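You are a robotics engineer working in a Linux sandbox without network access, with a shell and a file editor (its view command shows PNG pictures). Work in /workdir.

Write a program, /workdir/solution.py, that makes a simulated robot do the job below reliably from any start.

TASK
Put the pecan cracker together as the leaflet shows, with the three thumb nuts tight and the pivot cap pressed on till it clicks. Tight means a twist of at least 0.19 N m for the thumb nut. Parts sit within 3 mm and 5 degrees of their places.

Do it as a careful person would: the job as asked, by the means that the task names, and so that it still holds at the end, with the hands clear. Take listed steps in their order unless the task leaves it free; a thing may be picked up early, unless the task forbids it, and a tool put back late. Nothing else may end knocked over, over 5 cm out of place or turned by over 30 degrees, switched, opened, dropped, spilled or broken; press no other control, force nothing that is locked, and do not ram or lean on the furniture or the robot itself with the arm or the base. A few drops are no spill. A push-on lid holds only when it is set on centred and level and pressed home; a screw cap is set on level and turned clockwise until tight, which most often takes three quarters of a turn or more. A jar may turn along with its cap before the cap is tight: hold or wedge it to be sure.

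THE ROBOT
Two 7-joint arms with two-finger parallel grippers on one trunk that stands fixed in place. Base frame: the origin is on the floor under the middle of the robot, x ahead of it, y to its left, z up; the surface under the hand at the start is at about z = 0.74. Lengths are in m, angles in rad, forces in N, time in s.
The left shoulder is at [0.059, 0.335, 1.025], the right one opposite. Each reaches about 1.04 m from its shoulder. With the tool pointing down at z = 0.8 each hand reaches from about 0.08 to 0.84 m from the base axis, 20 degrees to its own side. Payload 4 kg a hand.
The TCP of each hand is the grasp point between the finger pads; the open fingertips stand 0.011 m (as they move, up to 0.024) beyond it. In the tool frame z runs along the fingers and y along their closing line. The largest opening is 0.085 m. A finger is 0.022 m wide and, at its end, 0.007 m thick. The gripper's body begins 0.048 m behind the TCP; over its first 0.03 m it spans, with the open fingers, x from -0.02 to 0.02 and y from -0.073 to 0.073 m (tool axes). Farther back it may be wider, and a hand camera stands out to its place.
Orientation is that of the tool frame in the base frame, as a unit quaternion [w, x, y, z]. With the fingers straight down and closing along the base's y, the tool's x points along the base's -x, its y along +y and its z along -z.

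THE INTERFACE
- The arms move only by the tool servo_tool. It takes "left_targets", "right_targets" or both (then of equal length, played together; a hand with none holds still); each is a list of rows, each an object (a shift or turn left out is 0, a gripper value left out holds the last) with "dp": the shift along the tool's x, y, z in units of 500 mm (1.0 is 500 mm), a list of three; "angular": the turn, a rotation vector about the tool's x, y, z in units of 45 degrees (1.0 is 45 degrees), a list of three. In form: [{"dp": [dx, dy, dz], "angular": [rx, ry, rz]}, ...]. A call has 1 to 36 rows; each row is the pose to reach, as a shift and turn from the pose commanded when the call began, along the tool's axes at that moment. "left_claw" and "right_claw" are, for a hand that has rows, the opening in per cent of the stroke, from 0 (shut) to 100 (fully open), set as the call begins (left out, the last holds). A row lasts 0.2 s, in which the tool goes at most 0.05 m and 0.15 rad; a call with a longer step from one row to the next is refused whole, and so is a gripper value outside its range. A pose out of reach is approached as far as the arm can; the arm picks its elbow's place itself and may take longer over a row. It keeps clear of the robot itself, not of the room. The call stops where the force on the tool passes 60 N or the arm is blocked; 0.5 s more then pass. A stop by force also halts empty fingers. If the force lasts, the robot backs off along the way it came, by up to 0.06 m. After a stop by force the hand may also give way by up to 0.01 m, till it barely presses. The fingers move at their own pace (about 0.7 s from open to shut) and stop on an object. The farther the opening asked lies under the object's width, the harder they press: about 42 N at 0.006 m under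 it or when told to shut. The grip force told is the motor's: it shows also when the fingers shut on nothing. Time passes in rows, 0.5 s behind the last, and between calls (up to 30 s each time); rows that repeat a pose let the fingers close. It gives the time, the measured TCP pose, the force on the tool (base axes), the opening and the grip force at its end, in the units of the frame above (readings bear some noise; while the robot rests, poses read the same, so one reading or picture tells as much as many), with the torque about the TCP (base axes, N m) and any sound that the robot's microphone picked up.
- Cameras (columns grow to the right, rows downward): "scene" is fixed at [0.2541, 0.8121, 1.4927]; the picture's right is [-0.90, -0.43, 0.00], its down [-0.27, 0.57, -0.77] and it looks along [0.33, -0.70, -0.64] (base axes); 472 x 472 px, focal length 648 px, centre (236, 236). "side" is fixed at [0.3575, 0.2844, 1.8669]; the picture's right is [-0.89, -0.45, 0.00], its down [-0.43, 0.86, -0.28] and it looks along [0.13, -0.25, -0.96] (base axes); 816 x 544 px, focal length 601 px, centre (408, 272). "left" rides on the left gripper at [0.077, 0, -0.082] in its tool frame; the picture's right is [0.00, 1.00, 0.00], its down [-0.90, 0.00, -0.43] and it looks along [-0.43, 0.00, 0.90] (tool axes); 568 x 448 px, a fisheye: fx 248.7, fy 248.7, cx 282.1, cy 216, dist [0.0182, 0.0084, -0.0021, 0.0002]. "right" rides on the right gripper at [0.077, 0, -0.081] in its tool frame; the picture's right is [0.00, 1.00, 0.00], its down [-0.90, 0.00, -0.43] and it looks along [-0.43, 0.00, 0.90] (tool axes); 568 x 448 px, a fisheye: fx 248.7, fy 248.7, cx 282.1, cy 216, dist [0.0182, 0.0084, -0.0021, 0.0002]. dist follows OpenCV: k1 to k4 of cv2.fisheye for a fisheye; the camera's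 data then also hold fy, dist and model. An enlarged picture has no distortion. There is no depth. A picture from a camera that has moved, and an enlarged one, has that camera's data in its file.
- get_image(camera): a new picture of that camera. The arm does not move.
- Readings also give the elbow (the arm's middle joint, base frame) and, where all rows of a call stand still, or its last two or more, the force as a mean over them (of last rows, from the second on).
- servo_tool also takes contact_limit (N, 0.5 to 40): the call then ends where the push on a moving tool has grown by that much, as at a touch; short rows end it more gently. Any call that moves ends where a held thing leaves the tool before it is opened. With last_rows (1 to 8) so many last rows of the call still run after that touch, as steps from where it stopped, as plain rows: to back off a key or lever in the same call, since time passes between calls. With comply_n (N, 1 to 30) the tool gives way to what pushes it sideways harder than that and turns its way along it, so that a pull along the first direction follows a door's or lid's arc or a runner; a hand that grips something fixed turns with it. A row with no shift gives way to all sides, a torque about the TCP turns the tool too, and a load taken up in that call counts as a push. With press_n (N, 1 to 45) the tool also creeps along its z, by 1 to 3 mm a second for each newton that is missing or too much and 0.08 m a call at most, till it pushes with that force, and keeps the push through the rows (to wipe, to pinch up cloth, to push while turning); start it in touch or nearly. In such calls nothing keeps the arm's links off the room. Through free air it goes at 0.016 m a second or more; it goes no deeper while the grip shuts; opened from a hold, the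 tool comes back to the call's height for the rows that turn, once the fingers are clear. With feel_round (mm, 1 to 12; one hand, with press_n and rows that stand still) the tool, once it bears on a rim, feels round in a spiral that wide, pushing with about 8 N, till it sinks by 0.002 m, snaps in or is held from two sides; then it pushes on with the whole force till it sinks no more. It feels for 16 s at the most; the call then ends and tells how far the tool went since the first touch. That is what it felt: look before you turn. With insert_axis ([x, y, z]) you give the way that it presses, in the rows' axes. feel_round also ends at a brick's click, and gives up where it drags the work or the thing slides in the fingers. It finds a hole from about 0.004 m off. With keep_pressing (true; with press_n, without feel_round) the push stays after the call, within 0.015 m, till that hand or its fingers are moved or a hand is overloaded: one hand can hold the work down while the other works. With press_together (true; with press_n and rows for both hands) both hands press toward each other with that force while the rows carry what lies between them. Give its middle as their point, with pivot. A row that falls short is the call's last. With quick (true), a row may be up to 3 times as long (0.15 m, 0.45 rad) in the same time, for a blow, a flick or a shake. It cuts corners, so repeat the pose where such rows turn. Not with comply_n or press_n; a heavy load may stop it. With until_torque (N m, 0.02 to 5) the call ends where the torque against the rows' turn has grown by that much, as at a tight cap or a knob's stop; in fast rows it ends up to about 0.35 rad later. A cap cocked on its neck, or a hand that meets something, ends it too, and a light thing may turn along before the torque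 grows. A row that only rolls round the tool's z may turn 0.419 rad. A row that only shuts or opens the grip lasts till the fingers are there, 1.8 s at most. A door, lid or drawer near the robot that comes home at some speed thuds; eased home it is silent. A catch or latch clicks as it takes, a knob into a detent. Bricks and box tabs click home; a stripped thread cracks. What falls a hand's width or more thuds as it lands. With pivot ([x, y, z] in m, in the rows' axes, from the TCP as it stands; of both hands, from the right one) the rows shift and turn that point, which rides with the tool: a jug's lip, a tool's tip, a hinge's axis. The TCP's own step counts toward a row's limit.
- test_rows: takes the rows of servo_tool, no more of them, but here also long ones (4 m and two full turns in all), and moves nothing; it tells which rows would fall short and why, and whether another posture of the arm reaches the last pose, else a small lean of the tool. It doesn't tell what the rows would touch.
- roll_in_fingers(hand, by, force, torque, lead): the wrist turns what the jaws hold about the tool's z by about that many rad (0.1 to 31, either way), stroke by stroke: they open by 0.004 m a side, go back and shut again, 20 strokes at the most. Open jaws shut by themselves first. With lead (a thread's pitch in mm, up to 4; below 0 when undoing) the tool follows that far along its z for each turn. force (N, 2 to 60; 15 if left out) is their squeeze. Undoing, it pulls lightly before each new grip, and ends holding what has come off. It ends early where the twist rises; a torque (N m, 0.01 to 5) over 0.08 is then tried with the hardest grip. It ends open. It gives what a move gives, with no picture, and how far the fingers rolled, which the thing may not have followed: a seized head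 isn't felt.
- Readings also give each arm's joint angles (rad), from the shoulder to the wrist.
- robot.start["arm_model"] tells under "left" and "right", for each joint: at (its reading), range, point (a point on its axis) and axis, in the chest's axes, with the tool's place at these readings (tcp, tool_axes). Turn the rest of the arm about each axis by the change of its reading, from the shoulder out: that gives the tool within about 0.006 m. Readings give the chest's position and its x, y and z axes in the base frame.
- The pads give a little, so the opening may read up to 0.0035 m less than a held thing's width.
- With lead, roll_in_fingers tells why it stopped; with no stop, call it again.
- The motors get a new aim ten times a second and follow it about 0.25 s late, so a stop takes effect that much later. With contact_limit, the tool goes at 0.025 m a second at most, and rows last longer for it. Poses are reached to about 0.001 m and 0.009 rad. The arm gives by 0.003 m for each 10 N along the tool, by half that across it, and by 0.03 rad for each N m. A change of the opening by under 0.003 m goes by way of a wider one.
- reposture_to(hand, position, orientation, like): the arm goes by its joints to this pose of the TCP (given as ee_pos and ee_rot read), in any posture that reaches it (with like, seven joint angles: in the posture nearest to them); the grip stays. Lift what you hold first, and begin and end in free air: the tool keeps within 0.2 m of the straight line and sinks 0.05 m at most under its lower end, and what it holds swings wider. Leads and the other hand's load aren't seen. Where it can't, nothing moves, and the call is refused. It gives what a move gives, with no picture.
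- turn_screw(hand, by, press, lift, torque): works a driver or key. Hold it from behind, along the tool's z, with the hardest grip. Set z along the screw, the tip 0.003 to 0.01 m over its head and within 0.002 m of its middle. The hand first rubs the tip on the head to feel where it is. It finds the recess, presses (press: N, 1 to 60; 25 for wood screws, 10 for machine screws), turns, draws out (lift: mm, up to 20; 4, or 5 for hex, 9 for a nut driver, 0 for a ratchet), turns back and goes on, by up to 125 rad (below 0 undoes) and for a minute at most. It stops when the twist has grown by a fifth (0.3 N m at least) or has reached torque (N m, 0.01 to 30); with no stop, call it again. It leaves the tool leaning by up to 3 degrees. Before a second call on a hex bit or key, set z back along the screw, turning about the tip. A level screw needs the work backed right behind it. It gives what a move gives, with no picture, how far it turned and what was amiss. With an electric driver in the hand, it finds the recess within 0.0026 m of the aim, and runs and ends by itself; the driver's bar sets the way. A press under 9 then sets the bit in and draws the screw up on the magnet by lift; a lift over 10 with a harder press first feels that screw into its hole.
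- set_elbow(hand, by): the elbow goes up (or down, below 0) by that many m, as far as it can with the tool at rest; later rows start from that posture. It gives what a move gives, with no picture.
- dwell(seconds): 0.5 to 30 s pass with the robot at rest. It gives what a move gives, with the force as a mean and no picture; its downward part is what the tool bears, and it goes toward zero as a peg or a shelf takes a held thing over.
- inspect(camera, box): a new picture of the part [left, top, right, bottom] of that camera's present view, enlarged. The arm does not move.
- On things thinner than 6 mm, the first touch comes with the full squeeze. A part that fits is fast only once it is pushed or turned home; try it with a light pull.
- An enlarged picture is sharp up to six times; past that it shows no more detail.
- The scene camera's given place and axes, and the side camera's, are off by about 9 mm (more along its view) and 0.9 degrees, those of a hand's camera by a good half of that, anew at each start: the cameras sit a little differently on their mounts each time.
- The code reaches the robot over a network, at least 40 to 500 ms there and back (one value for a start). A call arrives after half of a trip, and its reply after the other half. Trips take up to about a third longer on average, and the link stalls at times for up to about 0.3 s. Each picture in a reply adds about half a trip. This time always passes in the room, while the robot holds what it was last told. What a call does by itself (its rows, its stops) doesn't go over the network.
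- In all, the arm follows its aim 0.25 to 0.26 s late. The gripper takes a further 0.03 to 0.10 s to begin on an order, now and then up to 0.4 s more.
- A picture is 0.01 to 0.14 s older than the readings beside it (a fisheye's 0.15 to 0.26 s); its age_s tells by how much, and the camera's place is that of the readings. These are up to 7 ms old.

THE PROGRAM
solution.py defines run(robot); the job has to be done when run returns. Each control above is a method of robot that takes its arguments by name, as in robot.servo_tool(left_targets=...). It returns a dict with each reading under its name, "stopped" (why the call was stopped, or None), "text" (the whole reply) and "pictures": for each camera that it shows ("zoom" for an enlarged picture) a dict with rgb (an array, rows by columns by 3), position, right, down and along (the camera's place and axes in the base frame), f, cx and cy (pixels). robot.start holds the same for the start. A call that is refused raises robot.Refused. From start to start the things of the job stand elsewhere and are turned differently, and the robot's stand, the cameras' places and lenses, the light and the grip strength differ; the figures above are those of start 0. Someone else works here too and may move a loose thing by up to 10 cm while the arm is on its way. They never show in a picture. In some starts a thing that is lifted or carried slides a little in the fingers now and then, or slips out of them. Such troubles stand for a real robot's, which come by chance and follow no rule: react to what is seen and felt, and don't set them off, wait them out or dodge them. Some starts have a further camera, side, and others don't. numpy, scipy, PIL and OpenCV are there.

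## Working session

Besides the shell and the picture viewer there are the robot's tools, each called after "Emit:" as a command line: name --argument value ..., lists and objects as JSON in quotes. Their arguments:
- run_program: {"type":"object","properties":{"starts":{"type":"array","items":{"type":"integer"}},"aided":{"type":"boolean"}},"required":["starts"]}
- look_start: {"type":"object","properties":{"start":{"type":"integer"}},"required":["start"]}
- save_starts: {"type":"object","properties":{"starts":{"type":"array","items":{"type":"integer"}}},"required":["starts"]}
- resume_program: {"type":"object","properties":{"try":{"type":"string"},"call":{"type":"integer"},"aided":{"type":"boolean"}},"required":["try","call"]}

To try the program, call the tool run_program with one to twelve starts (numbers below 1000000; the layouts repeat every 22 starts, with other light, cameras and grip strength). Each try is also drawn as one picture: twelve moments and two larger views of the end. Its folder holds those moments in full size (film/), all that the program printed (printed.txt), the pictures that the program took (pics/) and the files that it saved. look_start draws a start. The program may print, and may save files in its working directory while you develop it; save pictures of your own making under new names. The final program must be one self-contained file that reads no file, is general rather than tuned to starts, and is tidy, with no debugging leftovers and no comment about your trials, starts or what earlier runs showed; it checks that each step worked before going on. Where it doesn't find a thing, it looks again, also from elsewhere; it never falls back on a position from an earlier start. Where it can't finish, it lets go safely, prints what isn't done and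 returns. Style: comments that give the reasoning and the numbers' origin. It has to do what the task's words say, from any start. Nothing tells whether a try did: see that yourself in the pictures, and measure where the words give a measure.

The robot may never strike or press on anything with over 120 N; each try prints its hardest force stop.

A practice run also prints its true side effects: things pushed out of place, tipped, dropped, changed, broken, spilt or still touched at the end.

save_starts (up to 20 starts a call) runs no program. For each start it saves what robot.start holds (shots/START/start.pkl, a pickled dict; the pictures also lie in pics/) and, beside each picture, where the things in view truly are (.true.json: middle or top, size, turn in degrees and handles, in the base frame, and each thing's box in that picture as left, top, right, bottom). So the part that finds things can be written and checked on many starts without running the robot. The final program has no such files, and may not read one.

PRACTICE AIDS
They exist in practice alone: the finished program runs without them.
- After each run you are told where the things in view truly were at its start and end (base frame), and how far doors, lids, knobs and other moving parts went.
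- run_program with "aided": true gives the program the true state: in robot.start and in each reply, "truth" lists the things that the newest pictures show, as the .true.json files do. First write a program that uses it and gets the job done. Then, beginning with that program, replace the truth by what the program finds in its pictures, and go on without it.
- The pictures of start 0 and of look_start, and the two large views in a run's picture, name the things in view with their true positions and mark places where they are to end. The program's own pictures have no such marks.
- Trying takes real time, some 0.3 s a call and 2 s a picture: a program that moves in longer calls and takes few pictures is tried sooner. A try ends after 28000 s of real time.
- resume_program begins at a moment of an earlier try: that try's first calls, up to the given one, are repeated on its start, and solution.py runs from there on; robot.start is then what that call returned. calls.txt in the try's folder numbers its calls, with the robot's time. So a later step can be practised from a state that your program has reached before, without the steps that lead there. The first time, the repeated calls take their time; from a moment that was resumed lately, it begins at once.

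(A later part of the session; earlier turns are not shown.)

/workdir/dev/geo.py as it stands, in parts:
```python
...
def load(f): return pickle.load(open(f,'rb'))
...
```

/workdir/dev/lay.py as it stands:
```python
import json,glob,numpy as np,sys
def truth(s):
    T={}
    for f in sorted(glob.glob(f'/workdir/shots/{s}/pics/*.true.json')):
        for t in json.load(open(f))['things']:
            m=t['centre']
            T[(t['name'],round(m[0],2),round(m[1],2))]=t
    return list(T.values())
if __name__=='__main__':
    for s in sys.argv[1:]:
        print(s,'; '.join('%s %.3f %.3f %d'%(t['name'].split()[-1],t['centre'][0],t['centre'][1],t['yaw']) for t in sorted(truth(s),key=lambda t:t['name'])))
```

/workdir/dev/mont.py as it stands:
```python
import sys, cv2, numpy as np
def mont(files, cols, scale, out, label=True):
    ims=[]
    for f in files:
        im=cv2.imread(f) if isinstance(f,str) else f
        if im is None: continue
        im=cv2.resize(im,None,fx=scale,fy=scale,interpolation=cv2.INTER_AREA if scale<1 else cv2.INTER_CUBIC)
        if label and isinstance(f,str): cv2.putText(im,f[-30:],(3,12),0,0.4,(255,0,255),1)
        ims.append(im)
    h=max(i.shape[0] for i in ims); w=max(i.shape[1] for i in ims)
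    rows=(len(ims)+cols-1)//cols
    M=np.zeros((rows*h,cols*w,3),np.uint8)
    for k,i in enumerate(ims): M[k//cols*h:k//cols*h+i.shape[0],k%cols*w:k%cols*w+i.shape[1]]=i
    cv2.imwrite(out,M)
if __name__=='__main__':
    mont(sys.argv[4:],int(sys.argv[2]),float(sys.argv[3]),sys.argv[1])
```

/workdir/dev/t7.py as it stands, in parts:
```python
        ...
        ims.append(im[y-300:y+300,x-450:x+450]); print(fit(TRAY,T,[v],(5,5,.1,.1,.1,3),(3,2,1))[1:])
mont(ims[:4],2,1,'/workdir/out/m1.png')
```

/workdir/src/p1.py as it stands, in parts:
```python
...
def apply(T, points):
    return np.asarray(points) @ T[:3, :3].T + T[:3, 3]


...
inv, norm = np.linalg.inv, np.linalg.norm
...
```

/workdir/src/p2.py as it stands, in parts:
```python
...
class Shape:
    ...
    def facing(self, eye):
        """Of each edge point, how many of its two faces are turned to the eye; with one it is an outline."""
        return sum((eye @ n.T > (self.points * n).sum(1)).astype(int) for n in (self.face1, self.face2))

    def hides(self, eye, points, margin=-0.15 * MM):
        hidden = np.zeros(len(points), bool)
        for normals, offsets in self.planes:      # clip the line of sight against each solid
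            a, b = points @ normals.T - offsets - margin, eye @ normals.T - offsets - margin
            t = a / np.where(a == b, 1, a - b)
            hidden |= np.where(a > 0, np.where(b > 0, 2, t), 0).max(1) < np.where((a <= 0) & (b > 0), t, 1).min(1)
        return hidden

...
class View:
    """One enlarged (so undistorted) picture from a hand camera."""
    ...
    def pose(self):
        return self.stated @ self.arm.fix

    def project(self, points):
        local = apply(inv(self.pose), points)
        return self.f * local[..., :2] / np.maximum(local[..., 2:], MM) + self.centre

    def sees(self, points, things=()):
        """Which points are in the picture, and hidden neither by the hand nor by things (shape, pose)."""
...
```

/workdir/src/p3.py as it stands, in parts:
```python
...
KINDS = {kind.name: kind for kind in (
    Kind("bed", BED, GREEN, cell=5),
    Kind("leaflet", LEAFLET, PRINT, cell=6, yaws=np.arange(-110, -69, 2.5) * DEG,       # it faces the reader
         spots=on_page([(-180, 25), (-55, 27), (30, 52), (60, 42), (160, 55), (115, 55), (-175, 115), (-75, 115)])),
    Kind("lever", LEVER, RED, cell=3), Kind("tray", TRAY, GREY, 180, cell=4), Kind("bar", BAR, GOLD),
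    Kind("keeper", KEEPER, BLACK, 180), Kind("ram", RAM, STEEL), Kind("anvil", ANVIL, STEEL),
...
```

```bash
cd /workdir; cat > dev/lg.sh <<'E'
#!/bin/sh
# condensed log
sed -e 's/np.float64//g' -e 's/array//g' -e 's/  */ /g' -e 's/\[ /[/g' -e 's/ \]/]/g' -e 's/ truetilt 0//' $1/log.txt | grep -v ' view '
E
chmod +x dev/lg.sh; dev/lg.sh runs/018_start17 | awk '/MOUNT/{n++} n>=1 && n<=2' | cut -c1-250 | head -90
```

```text
 245 MOUNT anvil
 245 PLAN anvil left grip 0 tilt 0 cost 1.4 direct
 267 play r 32 t=122 goal [400. -450. 1080.] off [1. 0.7 -0.2] 0.1 open 85.1 F [0.1 -0.3 -0.5] M [0.01 -0.03 0.] q7 2.55 
 271 play l 20 t=127 goal [571.8 -20.1 834.6] off [0.74 0.82 -1.07] 0.3 open 85.4 F [-0.7 -1. -0.2] M [0.02 0.03 -0.01] q7 2.11 
 273 fit#2 take anvil v [12] q 0.96 seen 0.23 moved [0.33 0.54 -0.] [0. 0.03 -0.48] lean 0.0 err [-0.48 -1.04 -0.04] yaw 0
 273 fit#3 take anvil v [12] q 0.78 seen 0.24 moved [0.35 0.54 0.03] [0.01 0.01 -0.5] lean 0.0 err [-0.46 -1.04 -0.01] yaw 90
 273 fit#4 take anvil v [12] q 0.76 seen 0.23 moved [0.29 0.51 0.03] [-0.01 0.03 -0.62] lean 0.0 err [-0.51 -1.08 -0.01] yaw -180
 273 fit#5 take anvil v [12] q 0.77 seen 0.24 moved [0.35 0.54 0.03] [0.01 0.01 -0.51] lean 0.0 err [-0.46 -1.04 -0.01] yaw -90
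 274 play l 2 t=129 goal [572.1 -19.6 814.6] off [0.51 -0.02 -0.06] 0.3 open 48.4 F [-0.5 0.5 0.5] M [-0.03 0.02 -0.01] q7 2.11 
 277 play l 12 t=132 goal [572.1 -19.6 774.6] off [-0.19 -0.92 -0.46] 0.3 open 48.4 F [0.4 -0.3 -0.6] M [0.03 0.02 -0.02] q7 2.11 {'contact_limit': 8} 
 279 play l 3 t=133 goal [572. -19.7 774.5] off [-0.11 -0.79 -0.1] 0.3 open 29.9 F [-1. 0.2 -0.3] M [0.02 -0.03 0.01] q7 2.11 
 279 INSERT left anvil 
 292 play l 13 t=137 goal [349.6 24.4 846.7] off [-0.58 -1.46 1.85] 0.0 open 29.9 F [0.5 -0.2 -2.5] M [-0.03 -0.04 -0.01] q7 1.33 
 320 fit#6 see_held anvil v [13] q 0.88 seen 0.16 moved [0.72 0.28 0.79] [-1.12 0.55 0.16] lean 1.3 err [-0.57 -1.32 0.9] yaw 0
 320 fit#7 see_bed bed v [13] q 0.84 seen 0.80 moved [-0.52 -0.6 -0.17] [0.01 0.04 -0.14] lean 0.0 err [-0.65 -0.6 -0.17] yaw 0
 324 play l 4 t=139 goal [347.7 22.9 830.6] off [-0.02 -0.24 0.56] 0.2 open 29.9 F [0.8 0.7 -1.8] M [-0.03 -0.02 -0.01] q7 1.31 
 333 fit#8 see_held anvil v [14] q 0.89 seen 0.16 moved [-0.1 -0.09 0.25] [0.1 -0.09 0.12] lean 0.2 err [-0.71 -1.05 1.72] yaw 0 truetilt 1
 333 fit#9 see_bed bed v [14] q 0.94 seen 0.59 moved [0.2 0.28 -0.33] [-0.06 -0.01 -0.01] lean 0.1 err [-0.45 -0.32 -0.33] yaw 0
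 373 play l 33 t=147 goal [348. 23.4 786.3] off [0.29 -0.13 2.49] 0.2 open 29.9 F [-0.2 -2.2 3.9] M [-0.12 0.08 0.03] q7 1.33 {'contact_limit': 6} 
 376 play l 3 t=148 goal [348. 23.4 786.3] off [0.29 -0.13 2.59] 0.3 open 37.8 F [1. 0. 0.3] M [0.02 0.05 0.01] q7 1.33 
 377 play l 4 t=150 goal [348. 23.4 846.8] off [-1.21 0.53 0.71] 0.2 open 37.8 F [0. -0.1 -0.6] M [0.01 0. -0.02] q7 1.28 
 377 CHECK anvil anvil
 378 play l 3 t=151 goal [347.9 23.5 846.9] off [-1.05 0.44 0.71] 0.1 open 85.3 F [0.1 -0.1 -0.3] M [0. -0.01 0.] q7 1.28 
 381 fit#10 see_bed bed v [15] q 0.96 seen 0.92 moved [0.01 -0.18 -0.51] [0.08 0. 0.03] lean 0.1 err [-0.44 -0.5 -0.51] yaw 0
 381 fit#11 check anvil v [15] q 0.94 seen 0.16 moved [-0.39 -0.01 1.15] [-0.33 0.03 0.] lean 0.3 err [-0.95 -1.6 0.52] yaw 0
 381 MOUNT nut
 382 PLAN nut right grip 0 tilt 0 cost 1.8 direct
 386 play l 19 t=157 goal [400. 450. 1080.] off [-1.1 1.1 -2.7] 0.3 open 85.3 F [0.4 0.4 0.4] M [0.01 0.02 -0.03] q7 2.86 
 391 play r 39 t=166 goal [437.5 -337.5 827.6] off [-0.25 -0.44 0.15] 0.1 open 85.1 F [-0.3 0.4 0.4] M [0.06 0.03 -0.02] q7 -2.02 
 392 fit#12 take nut v [16] q 0.78 seen 0.12 moved [1.86 0.6 -0.03] [-0. -0. -0.53] lean 0.0 err [-0.68 0.14 -0.04] yaw 0
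 393 play r 2 t=168 goal [439.3 -336.9 807.6] off [0.48 0.16 -1.12] 0.1 open 43.0 F [-0.4 -0.9 -0.1] M [0.02 0. -0.03] q7 -2.03 
 394 play r 12 t=171 goal [439.3 -336.9 767.6] off [0.48 -0.04 -0.12] 0.1 open 43.0 F [-0.1 0.2 0.] M [0.01 0.02 0.02] q7 -2.01 {'contact_limit': 8} 
 396 play r 3 t=172 goal [439.4 -336.9 767.6] off [0.47 -0.04 -0.1] 0.1 open 25.2 F [1.1 -0.1 -0.1] M [0.02 0. 0.] q7 -2.01 
 396 INSERT right nut 
 405 play r 33 t=180 goal [349. 23.9 839.] off [-0.09 -0.16 0.37] 0.3 open 25.2 F [-0.4 -0.6 -0.3] M [0.01 -0.01 0.] q7 -0.03 
 407 fit#13 see_held nut v [17] q 0.80 seen 0.07 moved [-0.03 -1.16 -1.74] [1.7 0.01 -0.01] lean 1.7 err [-0.48 -1.5 -2.02] yaw 0 truetilt 1
 407 fit#14 see_bed bed v [17] q 0.90 seen 0.89 moved [-0.3 0.8 0.21] [-0.02 0.01 0.14] lean 0.0 err [-0.74 0.31 0.21] yaw 0
 409 play r 3 t=181 goal [348.9 26.7 826.6] off [0.56 -0.48 0.1] 0.4 open 25.2 F [-0.7 0. -0.7] M [-0.01 -0.02 0.01] q7 -0.03 
 410 fit#15 see_held nut v [18] q 0.99 seen 0.07 moved [-0.05 -0.32 -0.26] [0.03 0.06 -0.03] lean 0.3 err [0.05 -2.09 -1.78] yaw 0 truetilt 2
 410 fit#16 see_bed bed v [18] q 0.98 seen 0.24 moved [-0.15 -0.12 0.11] [-0.01 0.01 0.09] lean 0.0 err [-0.9 0.18 0.11] yaw 0
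 413 play r 10 t=184 goal [349. 26.8 815.7] off [0.14 -1.28 0.45] 0.3 open 25.2 F [-0.5 -0.5 -0.9] M [-0.01 0. 0.01] q7 -0.04 {'contact_limit': 6} 
 417 play r 8 t=187 goal [349. 26.6 815.9] off [0.35 -1.63 -2.46] 0.1 open 25.2 F [-0.9 -4.1 6.4] M [-0.02 0.03 -0.05] q7 -0.05 {'press_n': 6} 
 417 TEXT right joints allow a turn about the tool's z of: [4.538, -3.491]
 418 play r 3 t=188 goal [349.3 25. 813.4] off [0. 0. 0.] 0.1 open 25.2 F [0.3 -4.3 7.2] M [-0.07 0.04 -0.04] q7 -0.05 
 420 play r 3 t=190 goal [349.3 25. 813.4] off [0. -0. 0.] 0.0 open 33.1 F [0.7 -1.6 0.1] M [-0.01 0.02 0.02] q7 -0.05 
 421 play r 4 t=191 goal [349.3 25. 873.4] off [-0.3 0.7 -2.8] 0.0 open 33.6 F [-0.3 0.8 0.1] M [0.01 -0.05 -0.01] q7 0.02 
 421 TIGHTEN nut nut
 425 play r 14 t=195 goal [348.9 24.4 867.8] off [-0.23 0.99 -3.] 0.3 open 33.6 F [-0.2 0.8 -0.6] M [0. -0.01 0.] q7 0.94 
 427 fit#17 see_bed bed v [19] q 0.96 seen 0.60 moved [0.16 0.35 0.29] [-0.05 0.03 -0.18] lean 0.1 err [-0.74 0.54 0.29] yaw 0
 429 play r 17 t=199 goal [348.8 25. 808.1] off [-0.3 0.83 -0.47] 0.3 open 33.4 F [1. -0.2 -0.4] M [0. 0. 0.01] q7 0.87 {'contact_limit': 8} 
 438 play r 28 t=206 goal [348.8 25. 807.3] off [1.6 -1.27 -0.17] 0.5 open 25.3 F [3.2 -1.9 2.9] M [0. 0.01 0.02] q7 -1.71 {'until_torque': 0.24} 
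 442 play r 27 t=212 goal [348.8 25. 808.1] off [0. -0.07 -1.77] 0.3 open 33.3 F [0.9 0. 0.8] M [0.01 0.02 0.03] q7 0.87 
 451 play r 28 t=219 goal [348.8 25. 807.3] off [1.1 -0.67 -1.17] 0.3 open 24.5 F [3.2 -3.8 0.5] M [-0.05 -0.11 0.02] q7 -1.71 {'until_torque': 0.24} 
 455 play r 27 t=226 goal [348.8 25. 808.1] off [-0.4 0.03 -1.17] 0.4 open 33.1 F [-1.1 -0.2 0.1] M [-0.05 0. 0.] q7 0.87 
 463 play r 28 t=232 goal [348.8 25. 807.3] off [1.3 -0.97 -0.67] 0.4 open 25.3 F [3.3 -1.3 0.8] M [-0.02 -0.02 0.05] q7 -1.71 {'until_torque': 0.24} 
 466 play r 27 t=238 goal [348.8 25. 808.1] off [0.4 0.13 -0.47] 0.4 open 33.4 F [0. 0.7 -0.6] M [0.03 0. 0.02] q7 0.88 
 475 play r 28 t=244 goal [348.8 25. 807.3] off [1.3 -0.87 -0.47] 0.6 open 25.3 F [3.6 -3.6 1.] M [0.05 -0.02 0.02] q7 -1.71 {'until_torque': 0.24} 
 479 play r 27 t=251 goal [348.8 25. 808.1] off [0. 0.23 0.23] 0.2 open 33.4 F [-0.2 -0.1 -0.3] M [0.04 -0.01 -0.04] q7 0.88 
 488 play r 28 t=258 goal [348.8 25. 807.3] off [1.1 -0.67 0.43] 0.4 open 25.1 F [2.7 -3. 2.1] M [-0.03 -0.06 0.01] q7 -1.71 {'until_torque': 0.24} 
 492 play r 27 t=264 goal [348.8 25. 808.1] off [-0.1 0.33 -0.57] 0.1 open 33.2 F [-0.1 -0.7 0.2] M [0.04 -0.01 0.06] q7 0.87 
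 500 play r 28 t=271 goal [348.8 25. 807.3] off [1.1 -0.87 -0.07] 0.5 open 25.5 F [2.4 -2.2 -0.6] M [-0.03 -0.01 0.05] q7 -1.72 {'until_torque': 0.24} 
 504 play r 27 t=277 goal [348.8 25. 808.1] off [-0.5 0.33 -0.97] 0.4 open 33.3 F [-0.7 0.4 -0.3] M [-0.01 -0.02 0.] q7 0.87 
 512 play r 28 t=284 goal [348.8 25. 807.3] off [2.1 -1.27 -0.27] 0.4 open 25.4 F [3.7 -2.1 -0.1] M [0. -0.03 0.03] q7 -1.71 {'until_torque': 0.24} 
 515 play r 27 t=290 goal [348.8 25. 808.1] off [-0.9 0.23 -0.47] 0.3 open 33.4 F [-0.2 -0.8 -0.1] M [0. 0. 0.] q7 0.86 
 523 play r 28 t=296 goal [348.8 25. 807.3] off [1.6 -1.27 -0.07] 0.4 open 25.2 F [3.8 -1.3 0.1] M [-0.05 -0.08 0.] q7 -1.71 {'until_torque': 0.24} 
 526 play r 27 t=303 goal [348.8 25. 808.1] off [-0.4 0.53 -0.17] 0.2 open 33.2 F [0.2 -0.2 -0.6] M [0.06 0.02 0.04] q7 0.86 
 536 play r 28 t=309 goal [348.8 25. 807.3] off [1.4 -1.17 -0.17] 0.5 open 25.5 F [4. -1.1 0.5] M [0.05 -0.02 0.04] q7 -1.74 {'until_torque': 0.24} 
 539 play r 27 t=316 goal [348.8 25. 808.1] off [-0.3 0.43 -0.47] 0.4 open 33.3 F [0.3 0. -0.1] M [0. 0.02 -0.07] q7 0.87 
 549 play r 28 t=322 goal [348.8 25. 807.3] off [1.3 -0.87 -0.17] 0.4 open 25.3 F [2.5 -2.3 -0.1] M [0.02 0.02 0.03] q7 -1.74 {'until_torque': 0.24} 
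 552 play r 27 t=329 goal [348.8 25. 808.1] off [-0.1 -0.07 0.03] 0.0 open 33.1 F [0.8 0.1 -0.6] M [-0.02 0.02 0.01] q7 0.86 
 562 play r 28 t=335 goal [348.8 25. 807.3] off [0.6 -0.67 0.43] 0.4 open 25.6 F [1.7 -5.4 2.9] M [0. -0.03 0.03] q7 -1.74 {'until_torque': 0.24} 
 565 play r 27 t=342 goal [348.8 25. 808.1] off [-0.2 -0.07 0.23] 0.4 open 33.6 F [-0.3 0.5 0.3] M [-0.01 0. 0.03] q7 0.86 
 575 play r 28 t=348 goal [348.8 25. 807.3] off [1. -0.77 0.23] 0.4 open 25.2 F [2.3 -3.4 -0.3] M [0.01 -0.06 0.09] q7 -1.73 {'until_torque': 0.24} 
 578 play r 27 t=355 goal [348.8 25. 808.1] off [-0.4 0.73 -0.57] 0.1 open 33.5 F [0.1 -0.8 0.] M [-0.02 0.02 0.02] q7 0.86 
 581 play r 28 t=358 goal [348.8 25. 807.3] off [-0.5 0.83 0.13] 160.6 open 25.2 F [-0.4 0.5 0.1] M [0.03 0.03 -0.15] q7 0.56 {'until_torque': 0.24} stopped in row 8 (right hand): the torque grew by the amount asked; the commanded pose is now the mea
 581 TEXT right joints allow a turn about the tool's z of: [5.411, -2.618] | stopped in row 8 (right hand): the torque grew by the amount asked; the commanded pose is now the measured one
 582 play r 3 t=359 goal [348.3 25.8 807.4] off [0.1 0. 0.1] 0.3 open 33.3 F [-0.7 0.1 -0.3] M [-0.01 0.01 -0.02] q7 0.57 
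 583 play r 4 t=360 goal [348.4 25.8 867.5] off [0.15 -0.5 0.65] 0.2 open 33.3 F [-0.7 1.3 0.6] M [0.01 0.04 -0.01] q7 0.65 
 583 CHECK nut nut
 584 play r 3 t=362 goal [348.4 25.6 867.7] off [0.12 -0.31 0.23] 0.1 open 85.1 F [0.6 0.3 -0.7] M [0.03 0. 0.] q7 0.65 
 585 fit#18 see_bed bed v [20] q 0.98 seen 0.46 moved [-0.24 -0. 0.24] [-0.04 0. 0.03] lean 0.0 err [-0.98 0.53 0.24] yaw 0
 585 fit#19 check nut v [20] q 0.91 seen 0.12 moved [0.09 -0.09 -0.62] [1.42 0.9 0.84] lean 1.7 err [-0.33 -0.16 -0.32] yaw 0
```

```bash
cd /workdir; dev/lg.sh runs/018_start17 | awk '/MOUNT lever/{n++} n>=1' | cut -c1-330 | grep -v '^ *File\|^ *~' | head -90
```

```text
1023 MOUNT lever
1024 PLAN lever right grip 2 tilt 0 cost 3.7 staged
1027 play r 25 t=847 goal [753.9 -196.9 826.5] off [0.69 0.26 -0.08] 0.3 open 84.3 F [0.8 -0.3 -0.1] M [0.02 0. -0.01] q7 -0.49 
1028 fit#51 take lever v [39] q 0.83 seen 0.56 moved [-0.49 0.85 -0.1] [0. 0.03 -0.46] lean 0.0 err [-0.95 0.54 -0.38] yaw -0
1029 play r 2 t=848 goal [753.4 -195.8 806.4] off [1.16 1. -0.38] 0.4 open 36.5 F [0.8 0.6 0.9] M [0.01 0.05 0.] q7 -0.52 
1031 play r 12 t=852 goal [753.4 -195.8 766.4] off [0.56 -0. -0.48] 0.4 open 36.0 F [-1.2 0.5 -0.2] M [-0.01 0.01 -0.03] q7 -0.54 {'contact_limit': 8} 
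1032 play r 3 t=853 goal [753.6 -195.7 766.2] off [0.42 -0.08 -0.12] 0.4 open 17.9 F [0.6 -0.5 -0.2] M [0.04 0. 0.] q7 -0.55 
1032 SET_DOWN right 
1036 play r 16 t=857 goal [437. -99. 806.8] off [0.12 0.29 0.23] 0.3 open 17.9 F [1.1 -0.1 -1.1] M [-0.05 0.05 0.] q7 -1.47 
1038 fit#52 see_held lever v [40] q 0.84 seen 0.50 moved [-1.52 0.84 -1.24] [0.92 3.2 -0.12] lean 3.4 err [-2.07 1.14 -1.08] yaw -0
1038 play r 1 t=858 goal [437. -99.4 774.6] off [-0.26 0.14 0.74] 0.1 open 17.9 F [-0.2 1. -0.7] M [-0.09 -0.01 0.] q7 -1.59 
1040 play r 9 t=860 goal [437. -99.4 765.6] off [-0.06 -0.06 1.24] 0.2 open 17.9 F [1.2 -1. 1.3] M [-0.04 0.05 0.] q7 -1.60 {'contact_limit': 5} stopped in row 8 (right hand): the force on the tool changed by as much as was asked; the commanded pose now lies on the row's line, as far along as the tool got 
1040 TEXT right joints allow a turn about the tool's z of: [3.316, -4.887] | stopped in row 8 (right hand): the force on the tool changed by as much as was asked; the commanded pose now lies on the row's line, as far along as the tool got
1041 play r 3 t=862 goal [436.9 -99.5 766.8] off [0. 0. 0.1] 0.0 open 26.7 F [-0.2 -1. -0.4] M [-0.02 0.01 0.] q7 -1.60 
1042 play r 4 t=863 goal [436.9 -99.5 826.9] off [-0.3 -1.2 -0.45] 0.0 open 26.7 F [-0.4 0. 0.6] M [-0.01 -0.01 -0.03] q7 -1.50 
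1042 PLAN lever left grip 0 tilt 0 cost 2.1 direct
1046 play r 25 t=869 goal [400. -450. 1080.] off [0.6 1.4 1.6] 0.2 open 26.7 F [-0.8 0. 0.5] M [-0.02 0.01 -0.01] q7 1.61 
1049 play l 21 t=874 goal [466.5 -75.9 826.8] off [3.37 1.03 -2.05] 0.3 open 84.9 F [-0.7 -0.4 -0.8] M [0. 0.02 0.01] q7 1.26 
1050 fit#53 take lever v [41] q 0.87 seen 0.56 moved [0.32 -1.82 -0.26] [-0.1 0.03 -0.23] lean 0.1 err [0.39 -0.83 -0.26] yaw 1
1051 play l 2 t=876 goal [467. -77.8 806.6] off [0.54 -0.33 -0.48] 0.2 open 30.1 F [-0.9 0.6 -0.1] M [-0.03 0.02 -0.03] q7 1.27 
1053 play l 12 t=879 goal [467. -77.8 766.6] off [-0.76 0.37 -1.68] 0.2 open 30.1 F [-0.4 0. -0.1] M [-0.01 0. 0.] q7 1.29 {'contact_limit': 8} 
1054 play l 3 t=881 goal [466.8 -77.6 766.2] off [-0.37 0.14 -1.17] 0.2 open 11.6 F [0.5 -1.2 -0.7] M [0.05 -0.05 -0.05] q7 1.29 
1054 INSERT left lever 
1058 play l 15 t=885 goal [467.2 217.5 839.] off [0.69 2.62 0.45] 0.4 open 11.6 F [-0.6 0.1 -2.1] M [0.01 -0.02 -0.01] q7 2.07 
1060 fit#54 see_held lever v [42] q 0.78 seen 0.28 moved [0.49 0.14 1.21] [-0.36 0.17 -0.03] lean 0.3 err [-0.68 -0.84 -0.06] yaw -0
1060 fit#55 see_bed bed v [42] q 0.93 seen 0.29 moved [0.22 -1.11 0.22] [0.01 0.03 0.13] lean 0.0 err [-0.08 -0.8 0.22] yaw 0
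1062 play l 4 t=887 goal [466.6 216.2 813.3] off [-0.05 1.43 -0.03] 0.3 open 11.6 F [-0.3 -0.2 -1.5] M [-0.05 0.03 0.06] q7 2.10 
1063 fit#56 see_held lever v [43] q 0.90 seen 0.18 moved [-0.13 -0.61 0.54] [-0.42 0.17 0.14] lean 0.2 err [-0.01 -1.1 -0.2] yaw 0
1063 fit#57 see_bed bed v [43] q 0.99 seen 0.08 moved [0.26 0.11 -0.14] [-0.01 0. -0.] lean 0.0 err [0.18 -0.69 -0.14] yaw 0
1070 play l 27 t=893 goal [467. 216.7 778.3] off [0.2 0.11 0.67] 0.1 open 11.6 F [-1.3 -1.6 3.8] M [-0.27 0.14 -0.02] q7 2.12 {'contact_limit': 6} 
1071 play l 3 t=895 goal [467. 216.7 778.3] off [0.2 0.11 0.57] 0.3 open 19.0 F [0.6 0.8 -0.6] M [-0.03 -0.01 0.02] q7 2.12 
1072 play l 4 t=896 goal [467.1 216.7 838.4] off [1.35 -0.1 -0.22] 0.3 open 19.6 F [0.6 0.1 0.4] M [-0.01 -0.02 0.] q7 2.04 
1072 CHECK lever lever
1073 play l 3 t=898 goal [467.3 216.7 838.4] off [1.03 -0.08 -0.3] 0.3 open 85.2 F [0. 0.7 0.1] M [0.01 0.02 0.02] q7 2.03 
1075 fit#58 see_bed bed v [44] q 0.95 seen 0.37 moved [-0.08 -0.02 -0.14] [0. 0.03 0.02] lean 0.0 err [0.1 -0.72 -0.14] yaw 0
1075 fit#59 check lever v [44] q 0.89 seen 0.54 moved [-0.24 -0.11 0.5] [-0.35 0.52 0.05] lean 0.7 err [-0.57 -0.63 0.34] yaw 0
1075 MOUNT cap
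1077 PLAN cap right grip 0 tilt 0 cost 2.7 direct
1079 play l 15 t=904 goal [400. 450. 1080.] off [2.3 0.9 -3.1] 0.3 open 85.2 F [0.2 0.2 0.1] M [0.01 0.03 -0.02] q7 2.87 
1084 play r 42 t=914 goal [637.8 -457.4 826.7] off [0.07 -0.22 0.5] 0.3 open 84.9 F [0.1 0.9 0.6] M [0.02 -0.02 0.01] q7 -2.52 
1085 fit#60 take cap v [45] q 0.78 seen 0.09 moved [-0.5 -0.02 -0.05] [-0. 0. -1.71] lean 0.0 err [-0.67 -0.4 -0.08] yaw 0
1086 play r 2 t=916 goal [637.3 -457.4 806.6] off [0.77 -0.9 -2.15] 0.3 open 38.1 F [-0.3 0.1 0.3] M [0.01 0.02 -0.03] q7 -2.56 
1088 play r 12 t=919 goal [637.3 -457.4 766.6] off [0.47 0.4 -0.05] 0.3 open 38.1 F [0.5 0.8 -0.4] M [0.03 0.01 -0.01] q7 -2.57 {'contact_limit': 8} 
1089 play r 3 t=921 goal [637.4 -457.3 766.6] off [0.38 0.31 -0.03] 0.3 open 19.5 F [-1. -0.2 0.1] M [0. -0.01 0.] q7 -2.57 
1089 INSERT right cap 
1095 play r 29 t=928 goal [456.5 191.9 838.6] off [0.71 2.02 -0.37] 0.2 open 19.5 F [1.2 -0.2 0.8] M [-0.03 -0.02 0.] q7 -0.84 
1096 fit#61 see_held cap v [46] q 0.60 seen 0.05 moved [-0.68 -0.3 -2.09] [-0.42 0.82 -0.] lean 1.2 err [-1.29 -0.59 -2.07] yaw 0
1096 fit#62 see_bed bed v [46] q 0.77 seen 0.84 moved [-0.91 0.42 0.14] [0.01 0.06 0.08] lean 0.1 err [-0.8 -0.3 0.14] yaw 0
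1098 play r 4 t=930 goal [455.8 192.4 816.2] off [-0.68 0.25 -0.03] 0.2 open 19.5 F [0.5 0.1 0.2] M [-0.04 0.02 0.] q7 -0.87 
1100 fit#63 see_held cap v [47] q 0.87 seen 0.05 moved [-1.15 -0.49 -0.92] [-0.76 1.56 0.] lean 1.9 err [-1.79 -0.8 -2.6] yaw 0 truetilt 1
1100 fit#64 see_bed bed v [47] q 0.95 seen 0.10 moved [0.54 0.34 0.28] [0.01 0.03 0.09] lean 0.0 err [-0.26 0.04 0.28] yaw 0
1103 play r 12 t=933 goal [456.5 193. 803.] off [-0.52 -0.76 0.05] 0.3 open 19.5 F [-2.1 -2.2 0.2] M [-0.03 0.03 0.] q7 -0.90 {'contact_limit': 6} 
1110 play r 15 t=937 goal [456.3 192.8 803.1] off [1.18 -0.14 -4.95] 0.3 open 19.1 F [-8. -12.9 30.4] M [-0.18 0.43 0.08] q7 -0.89 {'press_n': 30} {'heard': 'snap'}
1110 TEXT right joints allow a turn about the tool's z of: [2.967, -4.014] | heard: snap
1113 play r 3 t=938 goal [457.5 192.7 798.1] off [0. 0. 0.] 0.2 open 19.1 F [-7.6 -12. 29.9] M [-0.21 0.4 0.04] q7 -0.89 
1117 play r 3 t=940 goal [457.5 192.7 798.1] off [0.5 0.2 0.1] 0.2 open 26.6 F [0. -0.5 1.3] M [0.01 0.03 0.02] q7 -0.89 {'heard': 'pop'}
1118 play r 4 t=941 goal [457.8 192.8 858.2] off [-2.55 -0.1 -20.05] 0.1 open 26.6 F [0.3 -0.7 0.3] M [-0.01 -0.03 -0.03] q7 -0.87 {'heard': 'snap'}
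1118 CHECK cap cap
1119 play r 3 t=943 goal [456.8 192.7 851.3] off [-2.09 0.15 -13.64] 0.3 open 85.4 F [0.2 0.1 -0.7] M [-0.01 -0.02 0.05] q7 -0.88 
1120 fit#65 see_bed bed v [48] q 0.98 seen 0.14 moved [0.39 0.26 0.31] [0.04 0.02 -0.2] lean 0.0 err [0.13 0.3 0.31] yaw 0
1120 fit#66 check cap v [48] q 0.99 seen 0.06 moved [0.75 0.32 -0.75] [-0.17 0.14 0.13] lean 0.2 err [0.29 1.17 -0.42] yaw 0
1120 MOUNT bar
1121 PLAN bar right grip 0 tilt 0 cost 1.1 direct
1123 play r 17 t=948 goal [531.8 -213.9 826.1] off [-0.44 -0.21 -7.9] 0.2 open 85.4 F [-0.6 -0.3 0.5] M [0. 0.05 -0.03] q7 -1.42 
1124 fit#67 take bar v [49] q 0.98 seen 0.26 moved [0.61 1.12 0.16] [0.02 0.05 0.23] lean 0.1 err [-0.55 0.23 0.31] yaw 0
1124 fit#68 take bar v [49] q 0.86 seen 0.26 moved [0.26 1.34 0.] [-0.01 0. 0.24] lean 0.0 err [-0.9 0.46 0.15] yaw -180
1125 play r 2 t=949 goal [532.5 -212.8 806.3] off [-0.05 -0.63 -3.16] 0.8 open 37.1 F [-0.6 1.2 0.5] M [-0.02 -0.02 0.] q7 -1.44 
1126 play r 12 t=952 goal [532.5 -212.8 766.3] off [-0.45 -0.23 -2.76] 0.8 open 37.1 F [0.4 -0.8 0.7] M [0. -0.04 -0.01] q7 -1.48 {'contact_limit': 8} 
1127 play r 3 t=954 goal [532.3 -212.8 765.6] off [-0.29 -0.2 -1.09] 0.9 open 18.7 F [0.1 1.1 1.7] M [0.03 -0.08 0.02] q7 -1.48 
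1127 INSERT right bar 
1132 play r 20 t=959 goal [416.6 177.3 838.3] off [0.06 0.77 -7.36] 1.0 open 18.7 F [0.6 -0.5 -1.] M [0.03 -0.01 -0.01] q7 -0.31 
1133 fit#69 see_held bar v [50] q 0.95 seen 0.18 moved [0.04 0.43 1.98] [-0.49 0.3 0.31] lean 1.5 err [-0.44 -0. 2.02] yaw 0 truetilt 1
1133 fit#70 see_bed bed v [50] q 0.91 seen 0.40 moved [0.16 0.1 0.19] [0.03 -0.03 0.13] lean 0.0 err [0.3 0.41 0.19] yaw 0
1135 play r 3 t=961 goal [416.5 176.9 822.2] off [0.2 0.43 -4.06] 0.3 open 18.7 F [0.3 -0.5 -1.8] M [0. -0.01 0.] q7 -0.33 
1136 fit#71 see_held bar v [51] q 0.97 seen 0.18 moved [0.14 0.33 0.44] [0.09 -0.04 -0.1] lean 0.2 err [-0.09 0.42 0.82] yaw 0
1137 fit#72 see_bed bed v [51] q 0.95 seen 0.24 moved [-0.1 0.22 0.17] [0.02 -0.01 -0.01] lean 0.0 err [0.19 0.63 0.17] yaw 0
1143 play r 20 t=965 goal [416.3 176.8 796.7] off [1.01 0.2 1.61] 0.3 open 18.7 F [0. 0.1 -0.7] M [0. 0. 0.02] q7 -0.34 {'contact_limit': 6} stopped in row 18 (right hand): the force on the tool changed by as much as was asked; the commanded pose now lies on the row's line, as far along as the tool got 
1143 TEXT right joints allow a turn about the tool's z of: [3.665, -3.491] | stopped in row 18 (right hand): the force on the tool changed by as much as was asked; the commanded pose now lies on the row's line, as far along as the tool got
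1144 play r 3 t=967 goal [417.3 177. 798.3] off [1. -0.2 0.2] 0.6 open 26.2 F [-0.2 0.2 0.4] M [0.02 0. 0.] q7 -0.33 
1145 play r 4 t=968 goal [417.8 176.9 858.4] off [-1.4 1. -0.5] 0.3 open 26.2 F [0.2 0.4 -0.3] M [0. 0.02 0.02] q7 -0.29 
1145 CHECK bar bar
1145 play r 3 t=970 goal [417.3 177.3 858.2] off [-0.9 0.57 -0.53] 0.2 open 85.2 F [0.1 -0.1 0.6] M [-0.01 0.02 0.03] q7 -0.29 
1147 fit#73 see_bed bed v [52] q 0.98 seen 0.45 moved [-0.28 -0.62 -0.04] [0.05 -0. -0.04] lean 0.1 err [-0.09 0.01 -0.04] yaw 0
1147 fit#74 check bar v [52] q 0.94 seen 0.24 moved [1.39 1.2 1.9] [0.15 -0.72 0.04] lean 0.7 err [-0.27 1.24 1.88] yaw 0
1147 TROUBLE the bar doesn't sit at its place
1147 Traceback (most recent call last):
 try: _run(_Spy(robot)); _log('END')
 job.mount(step)
 try: return f(s,*a,**k)
 self.check(part, step)
```

```bash
cd /workdir; cat >> dev/off.py <<'E'

class RecArm:
    pass
def rec(path):
    R=pickle.load(open(glob.glob(f'/workdir/runs/{path}*/rec.pkl')[0],'rb')); R['V']={}; R['path']=path
    return R
def rview(R,n,fix=None):
    p=R['views'][n]; a=RecArm(); a.mount=p['mount']; a.fix=p['fix'] if fix is None else fix; a.opening=p['opening']; a.name=p['arm']
    rgb=cv2.imdecode(np.frombuffer(p['png'],np.uint8),1); v=View(dict(p,rgb=rgb),a); v.rgb=rgb; v.n=n
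    return v
def SH(n): return KINDS[n].shape
def zoomed(v,shape,T,size=450,things=(),margin=1.12,plain=False):
    px=v.project(apply(T,shape.points)); lo,hi=px.min(0),px.max(0); c=(lo+hi)/2; h=(hi-lo).max()/2*margin; s=size/2/h
    M=np.array([[s,0,size/2-s*c[0]],[0,s,size/2-s*c[1]]])
    im=cv2.warpAffine(np.ascontiguousarray(v.rgb[:,:,::-1]),M,(size,size),flags=cv2.INTER_CUBIC)
    g=np.percentile(im,97); im=(255*np.clip(im/max(g,60),0,1)**0.7).astype(np.uint8)
    if plain: return im
    eye=apply(inv(T),v.pose[:3,3]); f=shape.facing(eye)
    i=np.flatnonzero((f==1)|(f==2)&shape.sharp); i=i[~shape.hides(eye,shape.points[i])]
    P=apply(T,shape.points[i]); P=P[v.sees(P,things)]
    for u in v.project(P)@M[:,:2].T+M[:,2]: cv2.circle(im,tuple(np.round(u*16).astype(int)),16,(255,0,255),-1,cv2.LINE_AA,4)
    return im
def show(items,cols=4,size=450,out='/workdir/out/m1.png',plain=False):
    ims=[]
    for R,k in items:
        f=R['fits'][k]; v=rview(R,f['views'][0],f['fix']); im=zoomed(v,SH(f['name']),f['T'],size,[(SH(n),X) for n,X in f['things']],plain=plain)
        cv2.putText(im,'%s #%d %s q%.2f'%(R['path'],k,f['tag'],f['q']),(3,14),0,.45,(255,0,0)); ims.append(im)
    mont(ims,cols,1,out)
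def fits(R,name,tags=None): return [(R,k) for k,f in enumerate(R['fits']) if f['name']==name and (tags is None or f['tag'] in tags)]
E
cd dev; python - <<'E'
from off import *
A,B=rec('018_start17'),rec('018_start5')
show(fits(A,'nut')[:4]+fits(B,'nut')[:4]+fits(A,'cap')[:4])
E
```

```text
(no output)
```

View /workdir/out/m1.png

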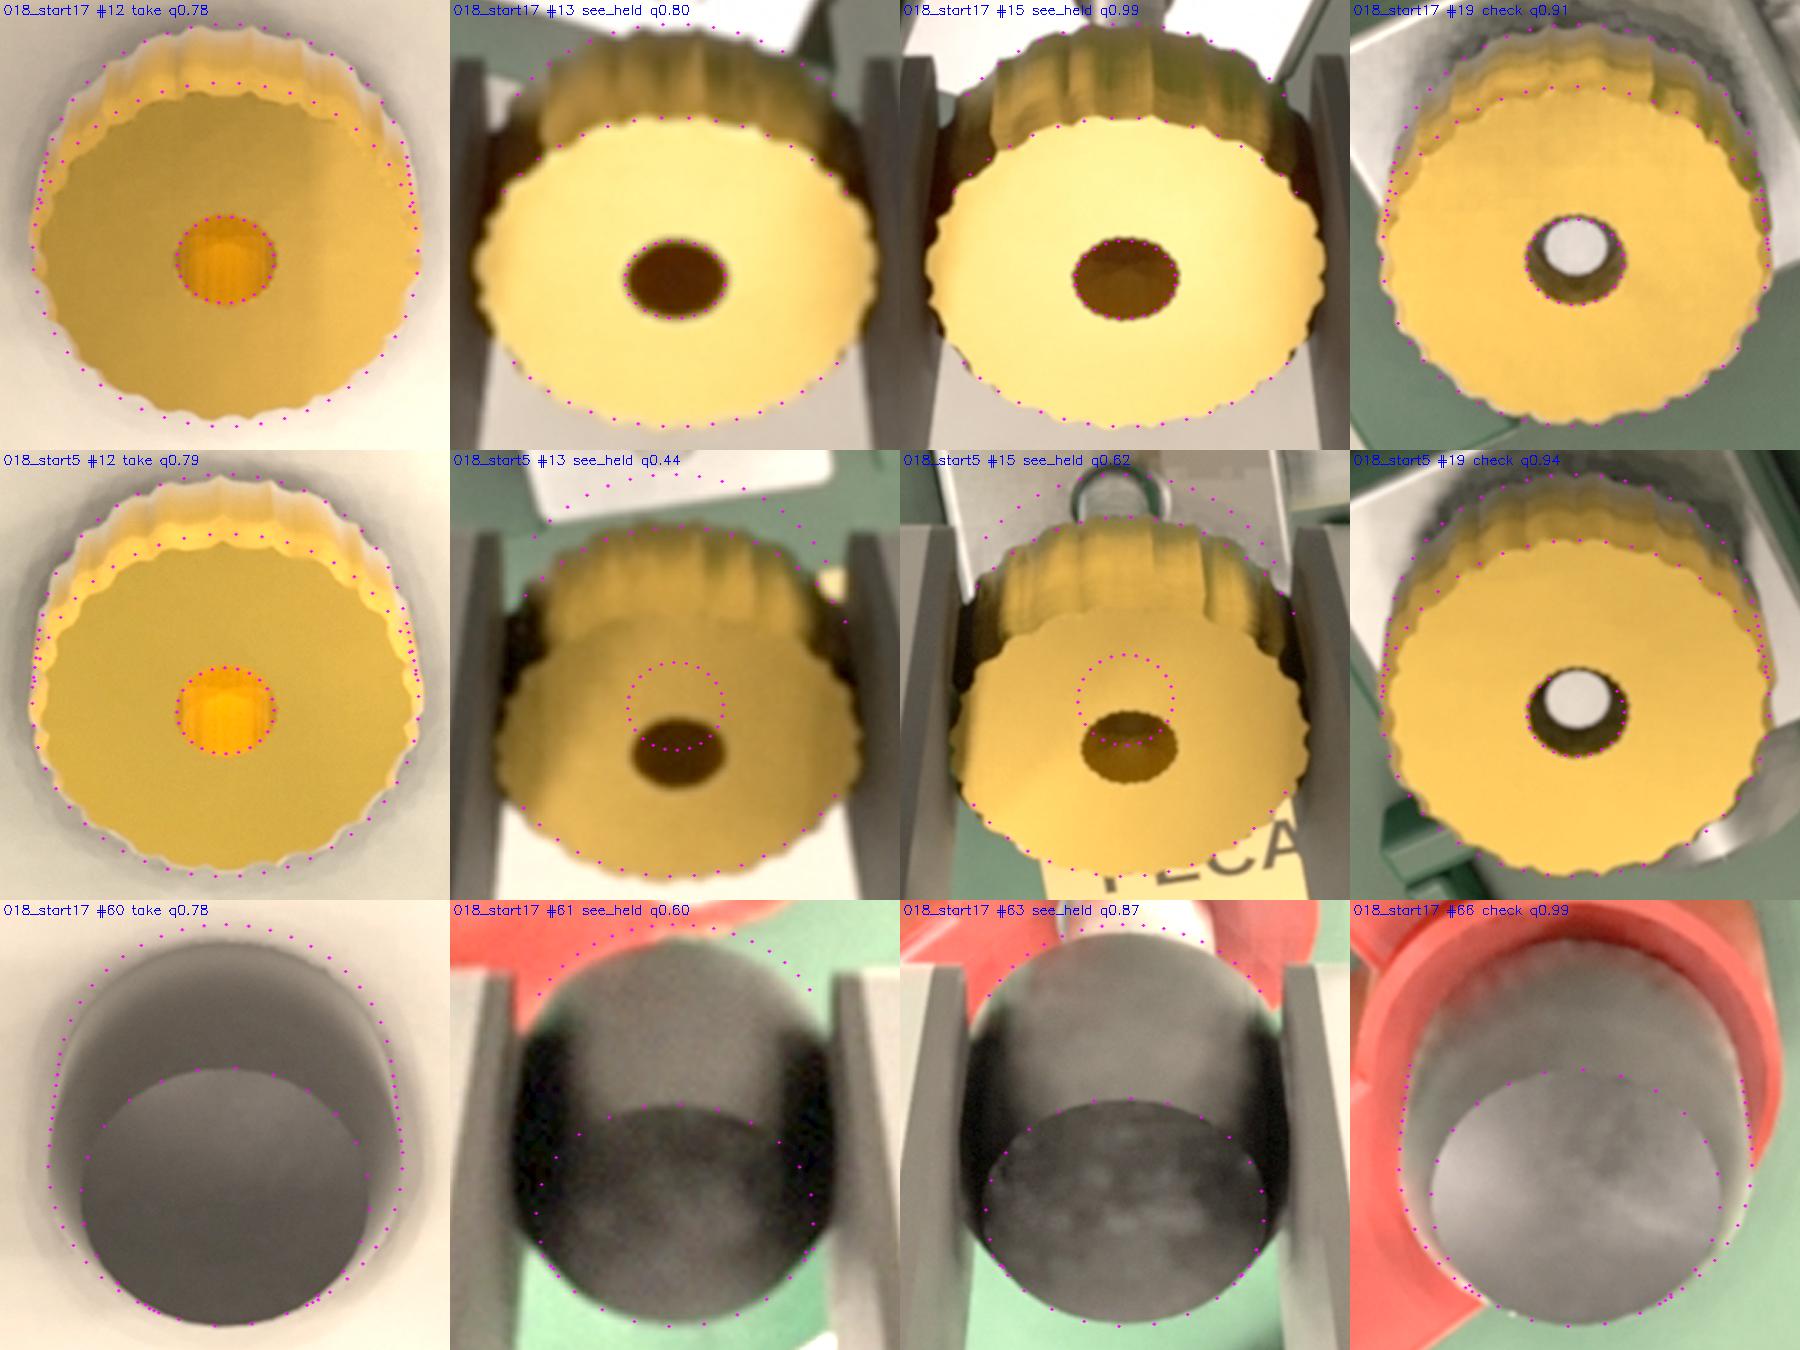

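```bash
cd /workdir/dev; python - <<'E'
from off import *
A,B=rec('018_start17'),rec('018_start5')
def pick(R,n):
    t=fits(R,n,['take']); t=[max([x for x in t if x[0]['fits'][x[1]]['views']==t[-1][0]['fits'][t[-1][1]]['views']],key=lambda x:x[0]['fits'][x[1]]['q'])]
    return t+fits(R,n,['see_held'])[-1:]+fits(R,n,['check'])[-1:]
show(pick(A,'anvil')+pick(A,'ram')+pick(A,'keeper'),3,600)
show(pick(A,'lever')+pick(B,'lever')+pick(A,'bar'),3,600,'/workdir/out/m2.png')
E
```

```text
(no output)
```

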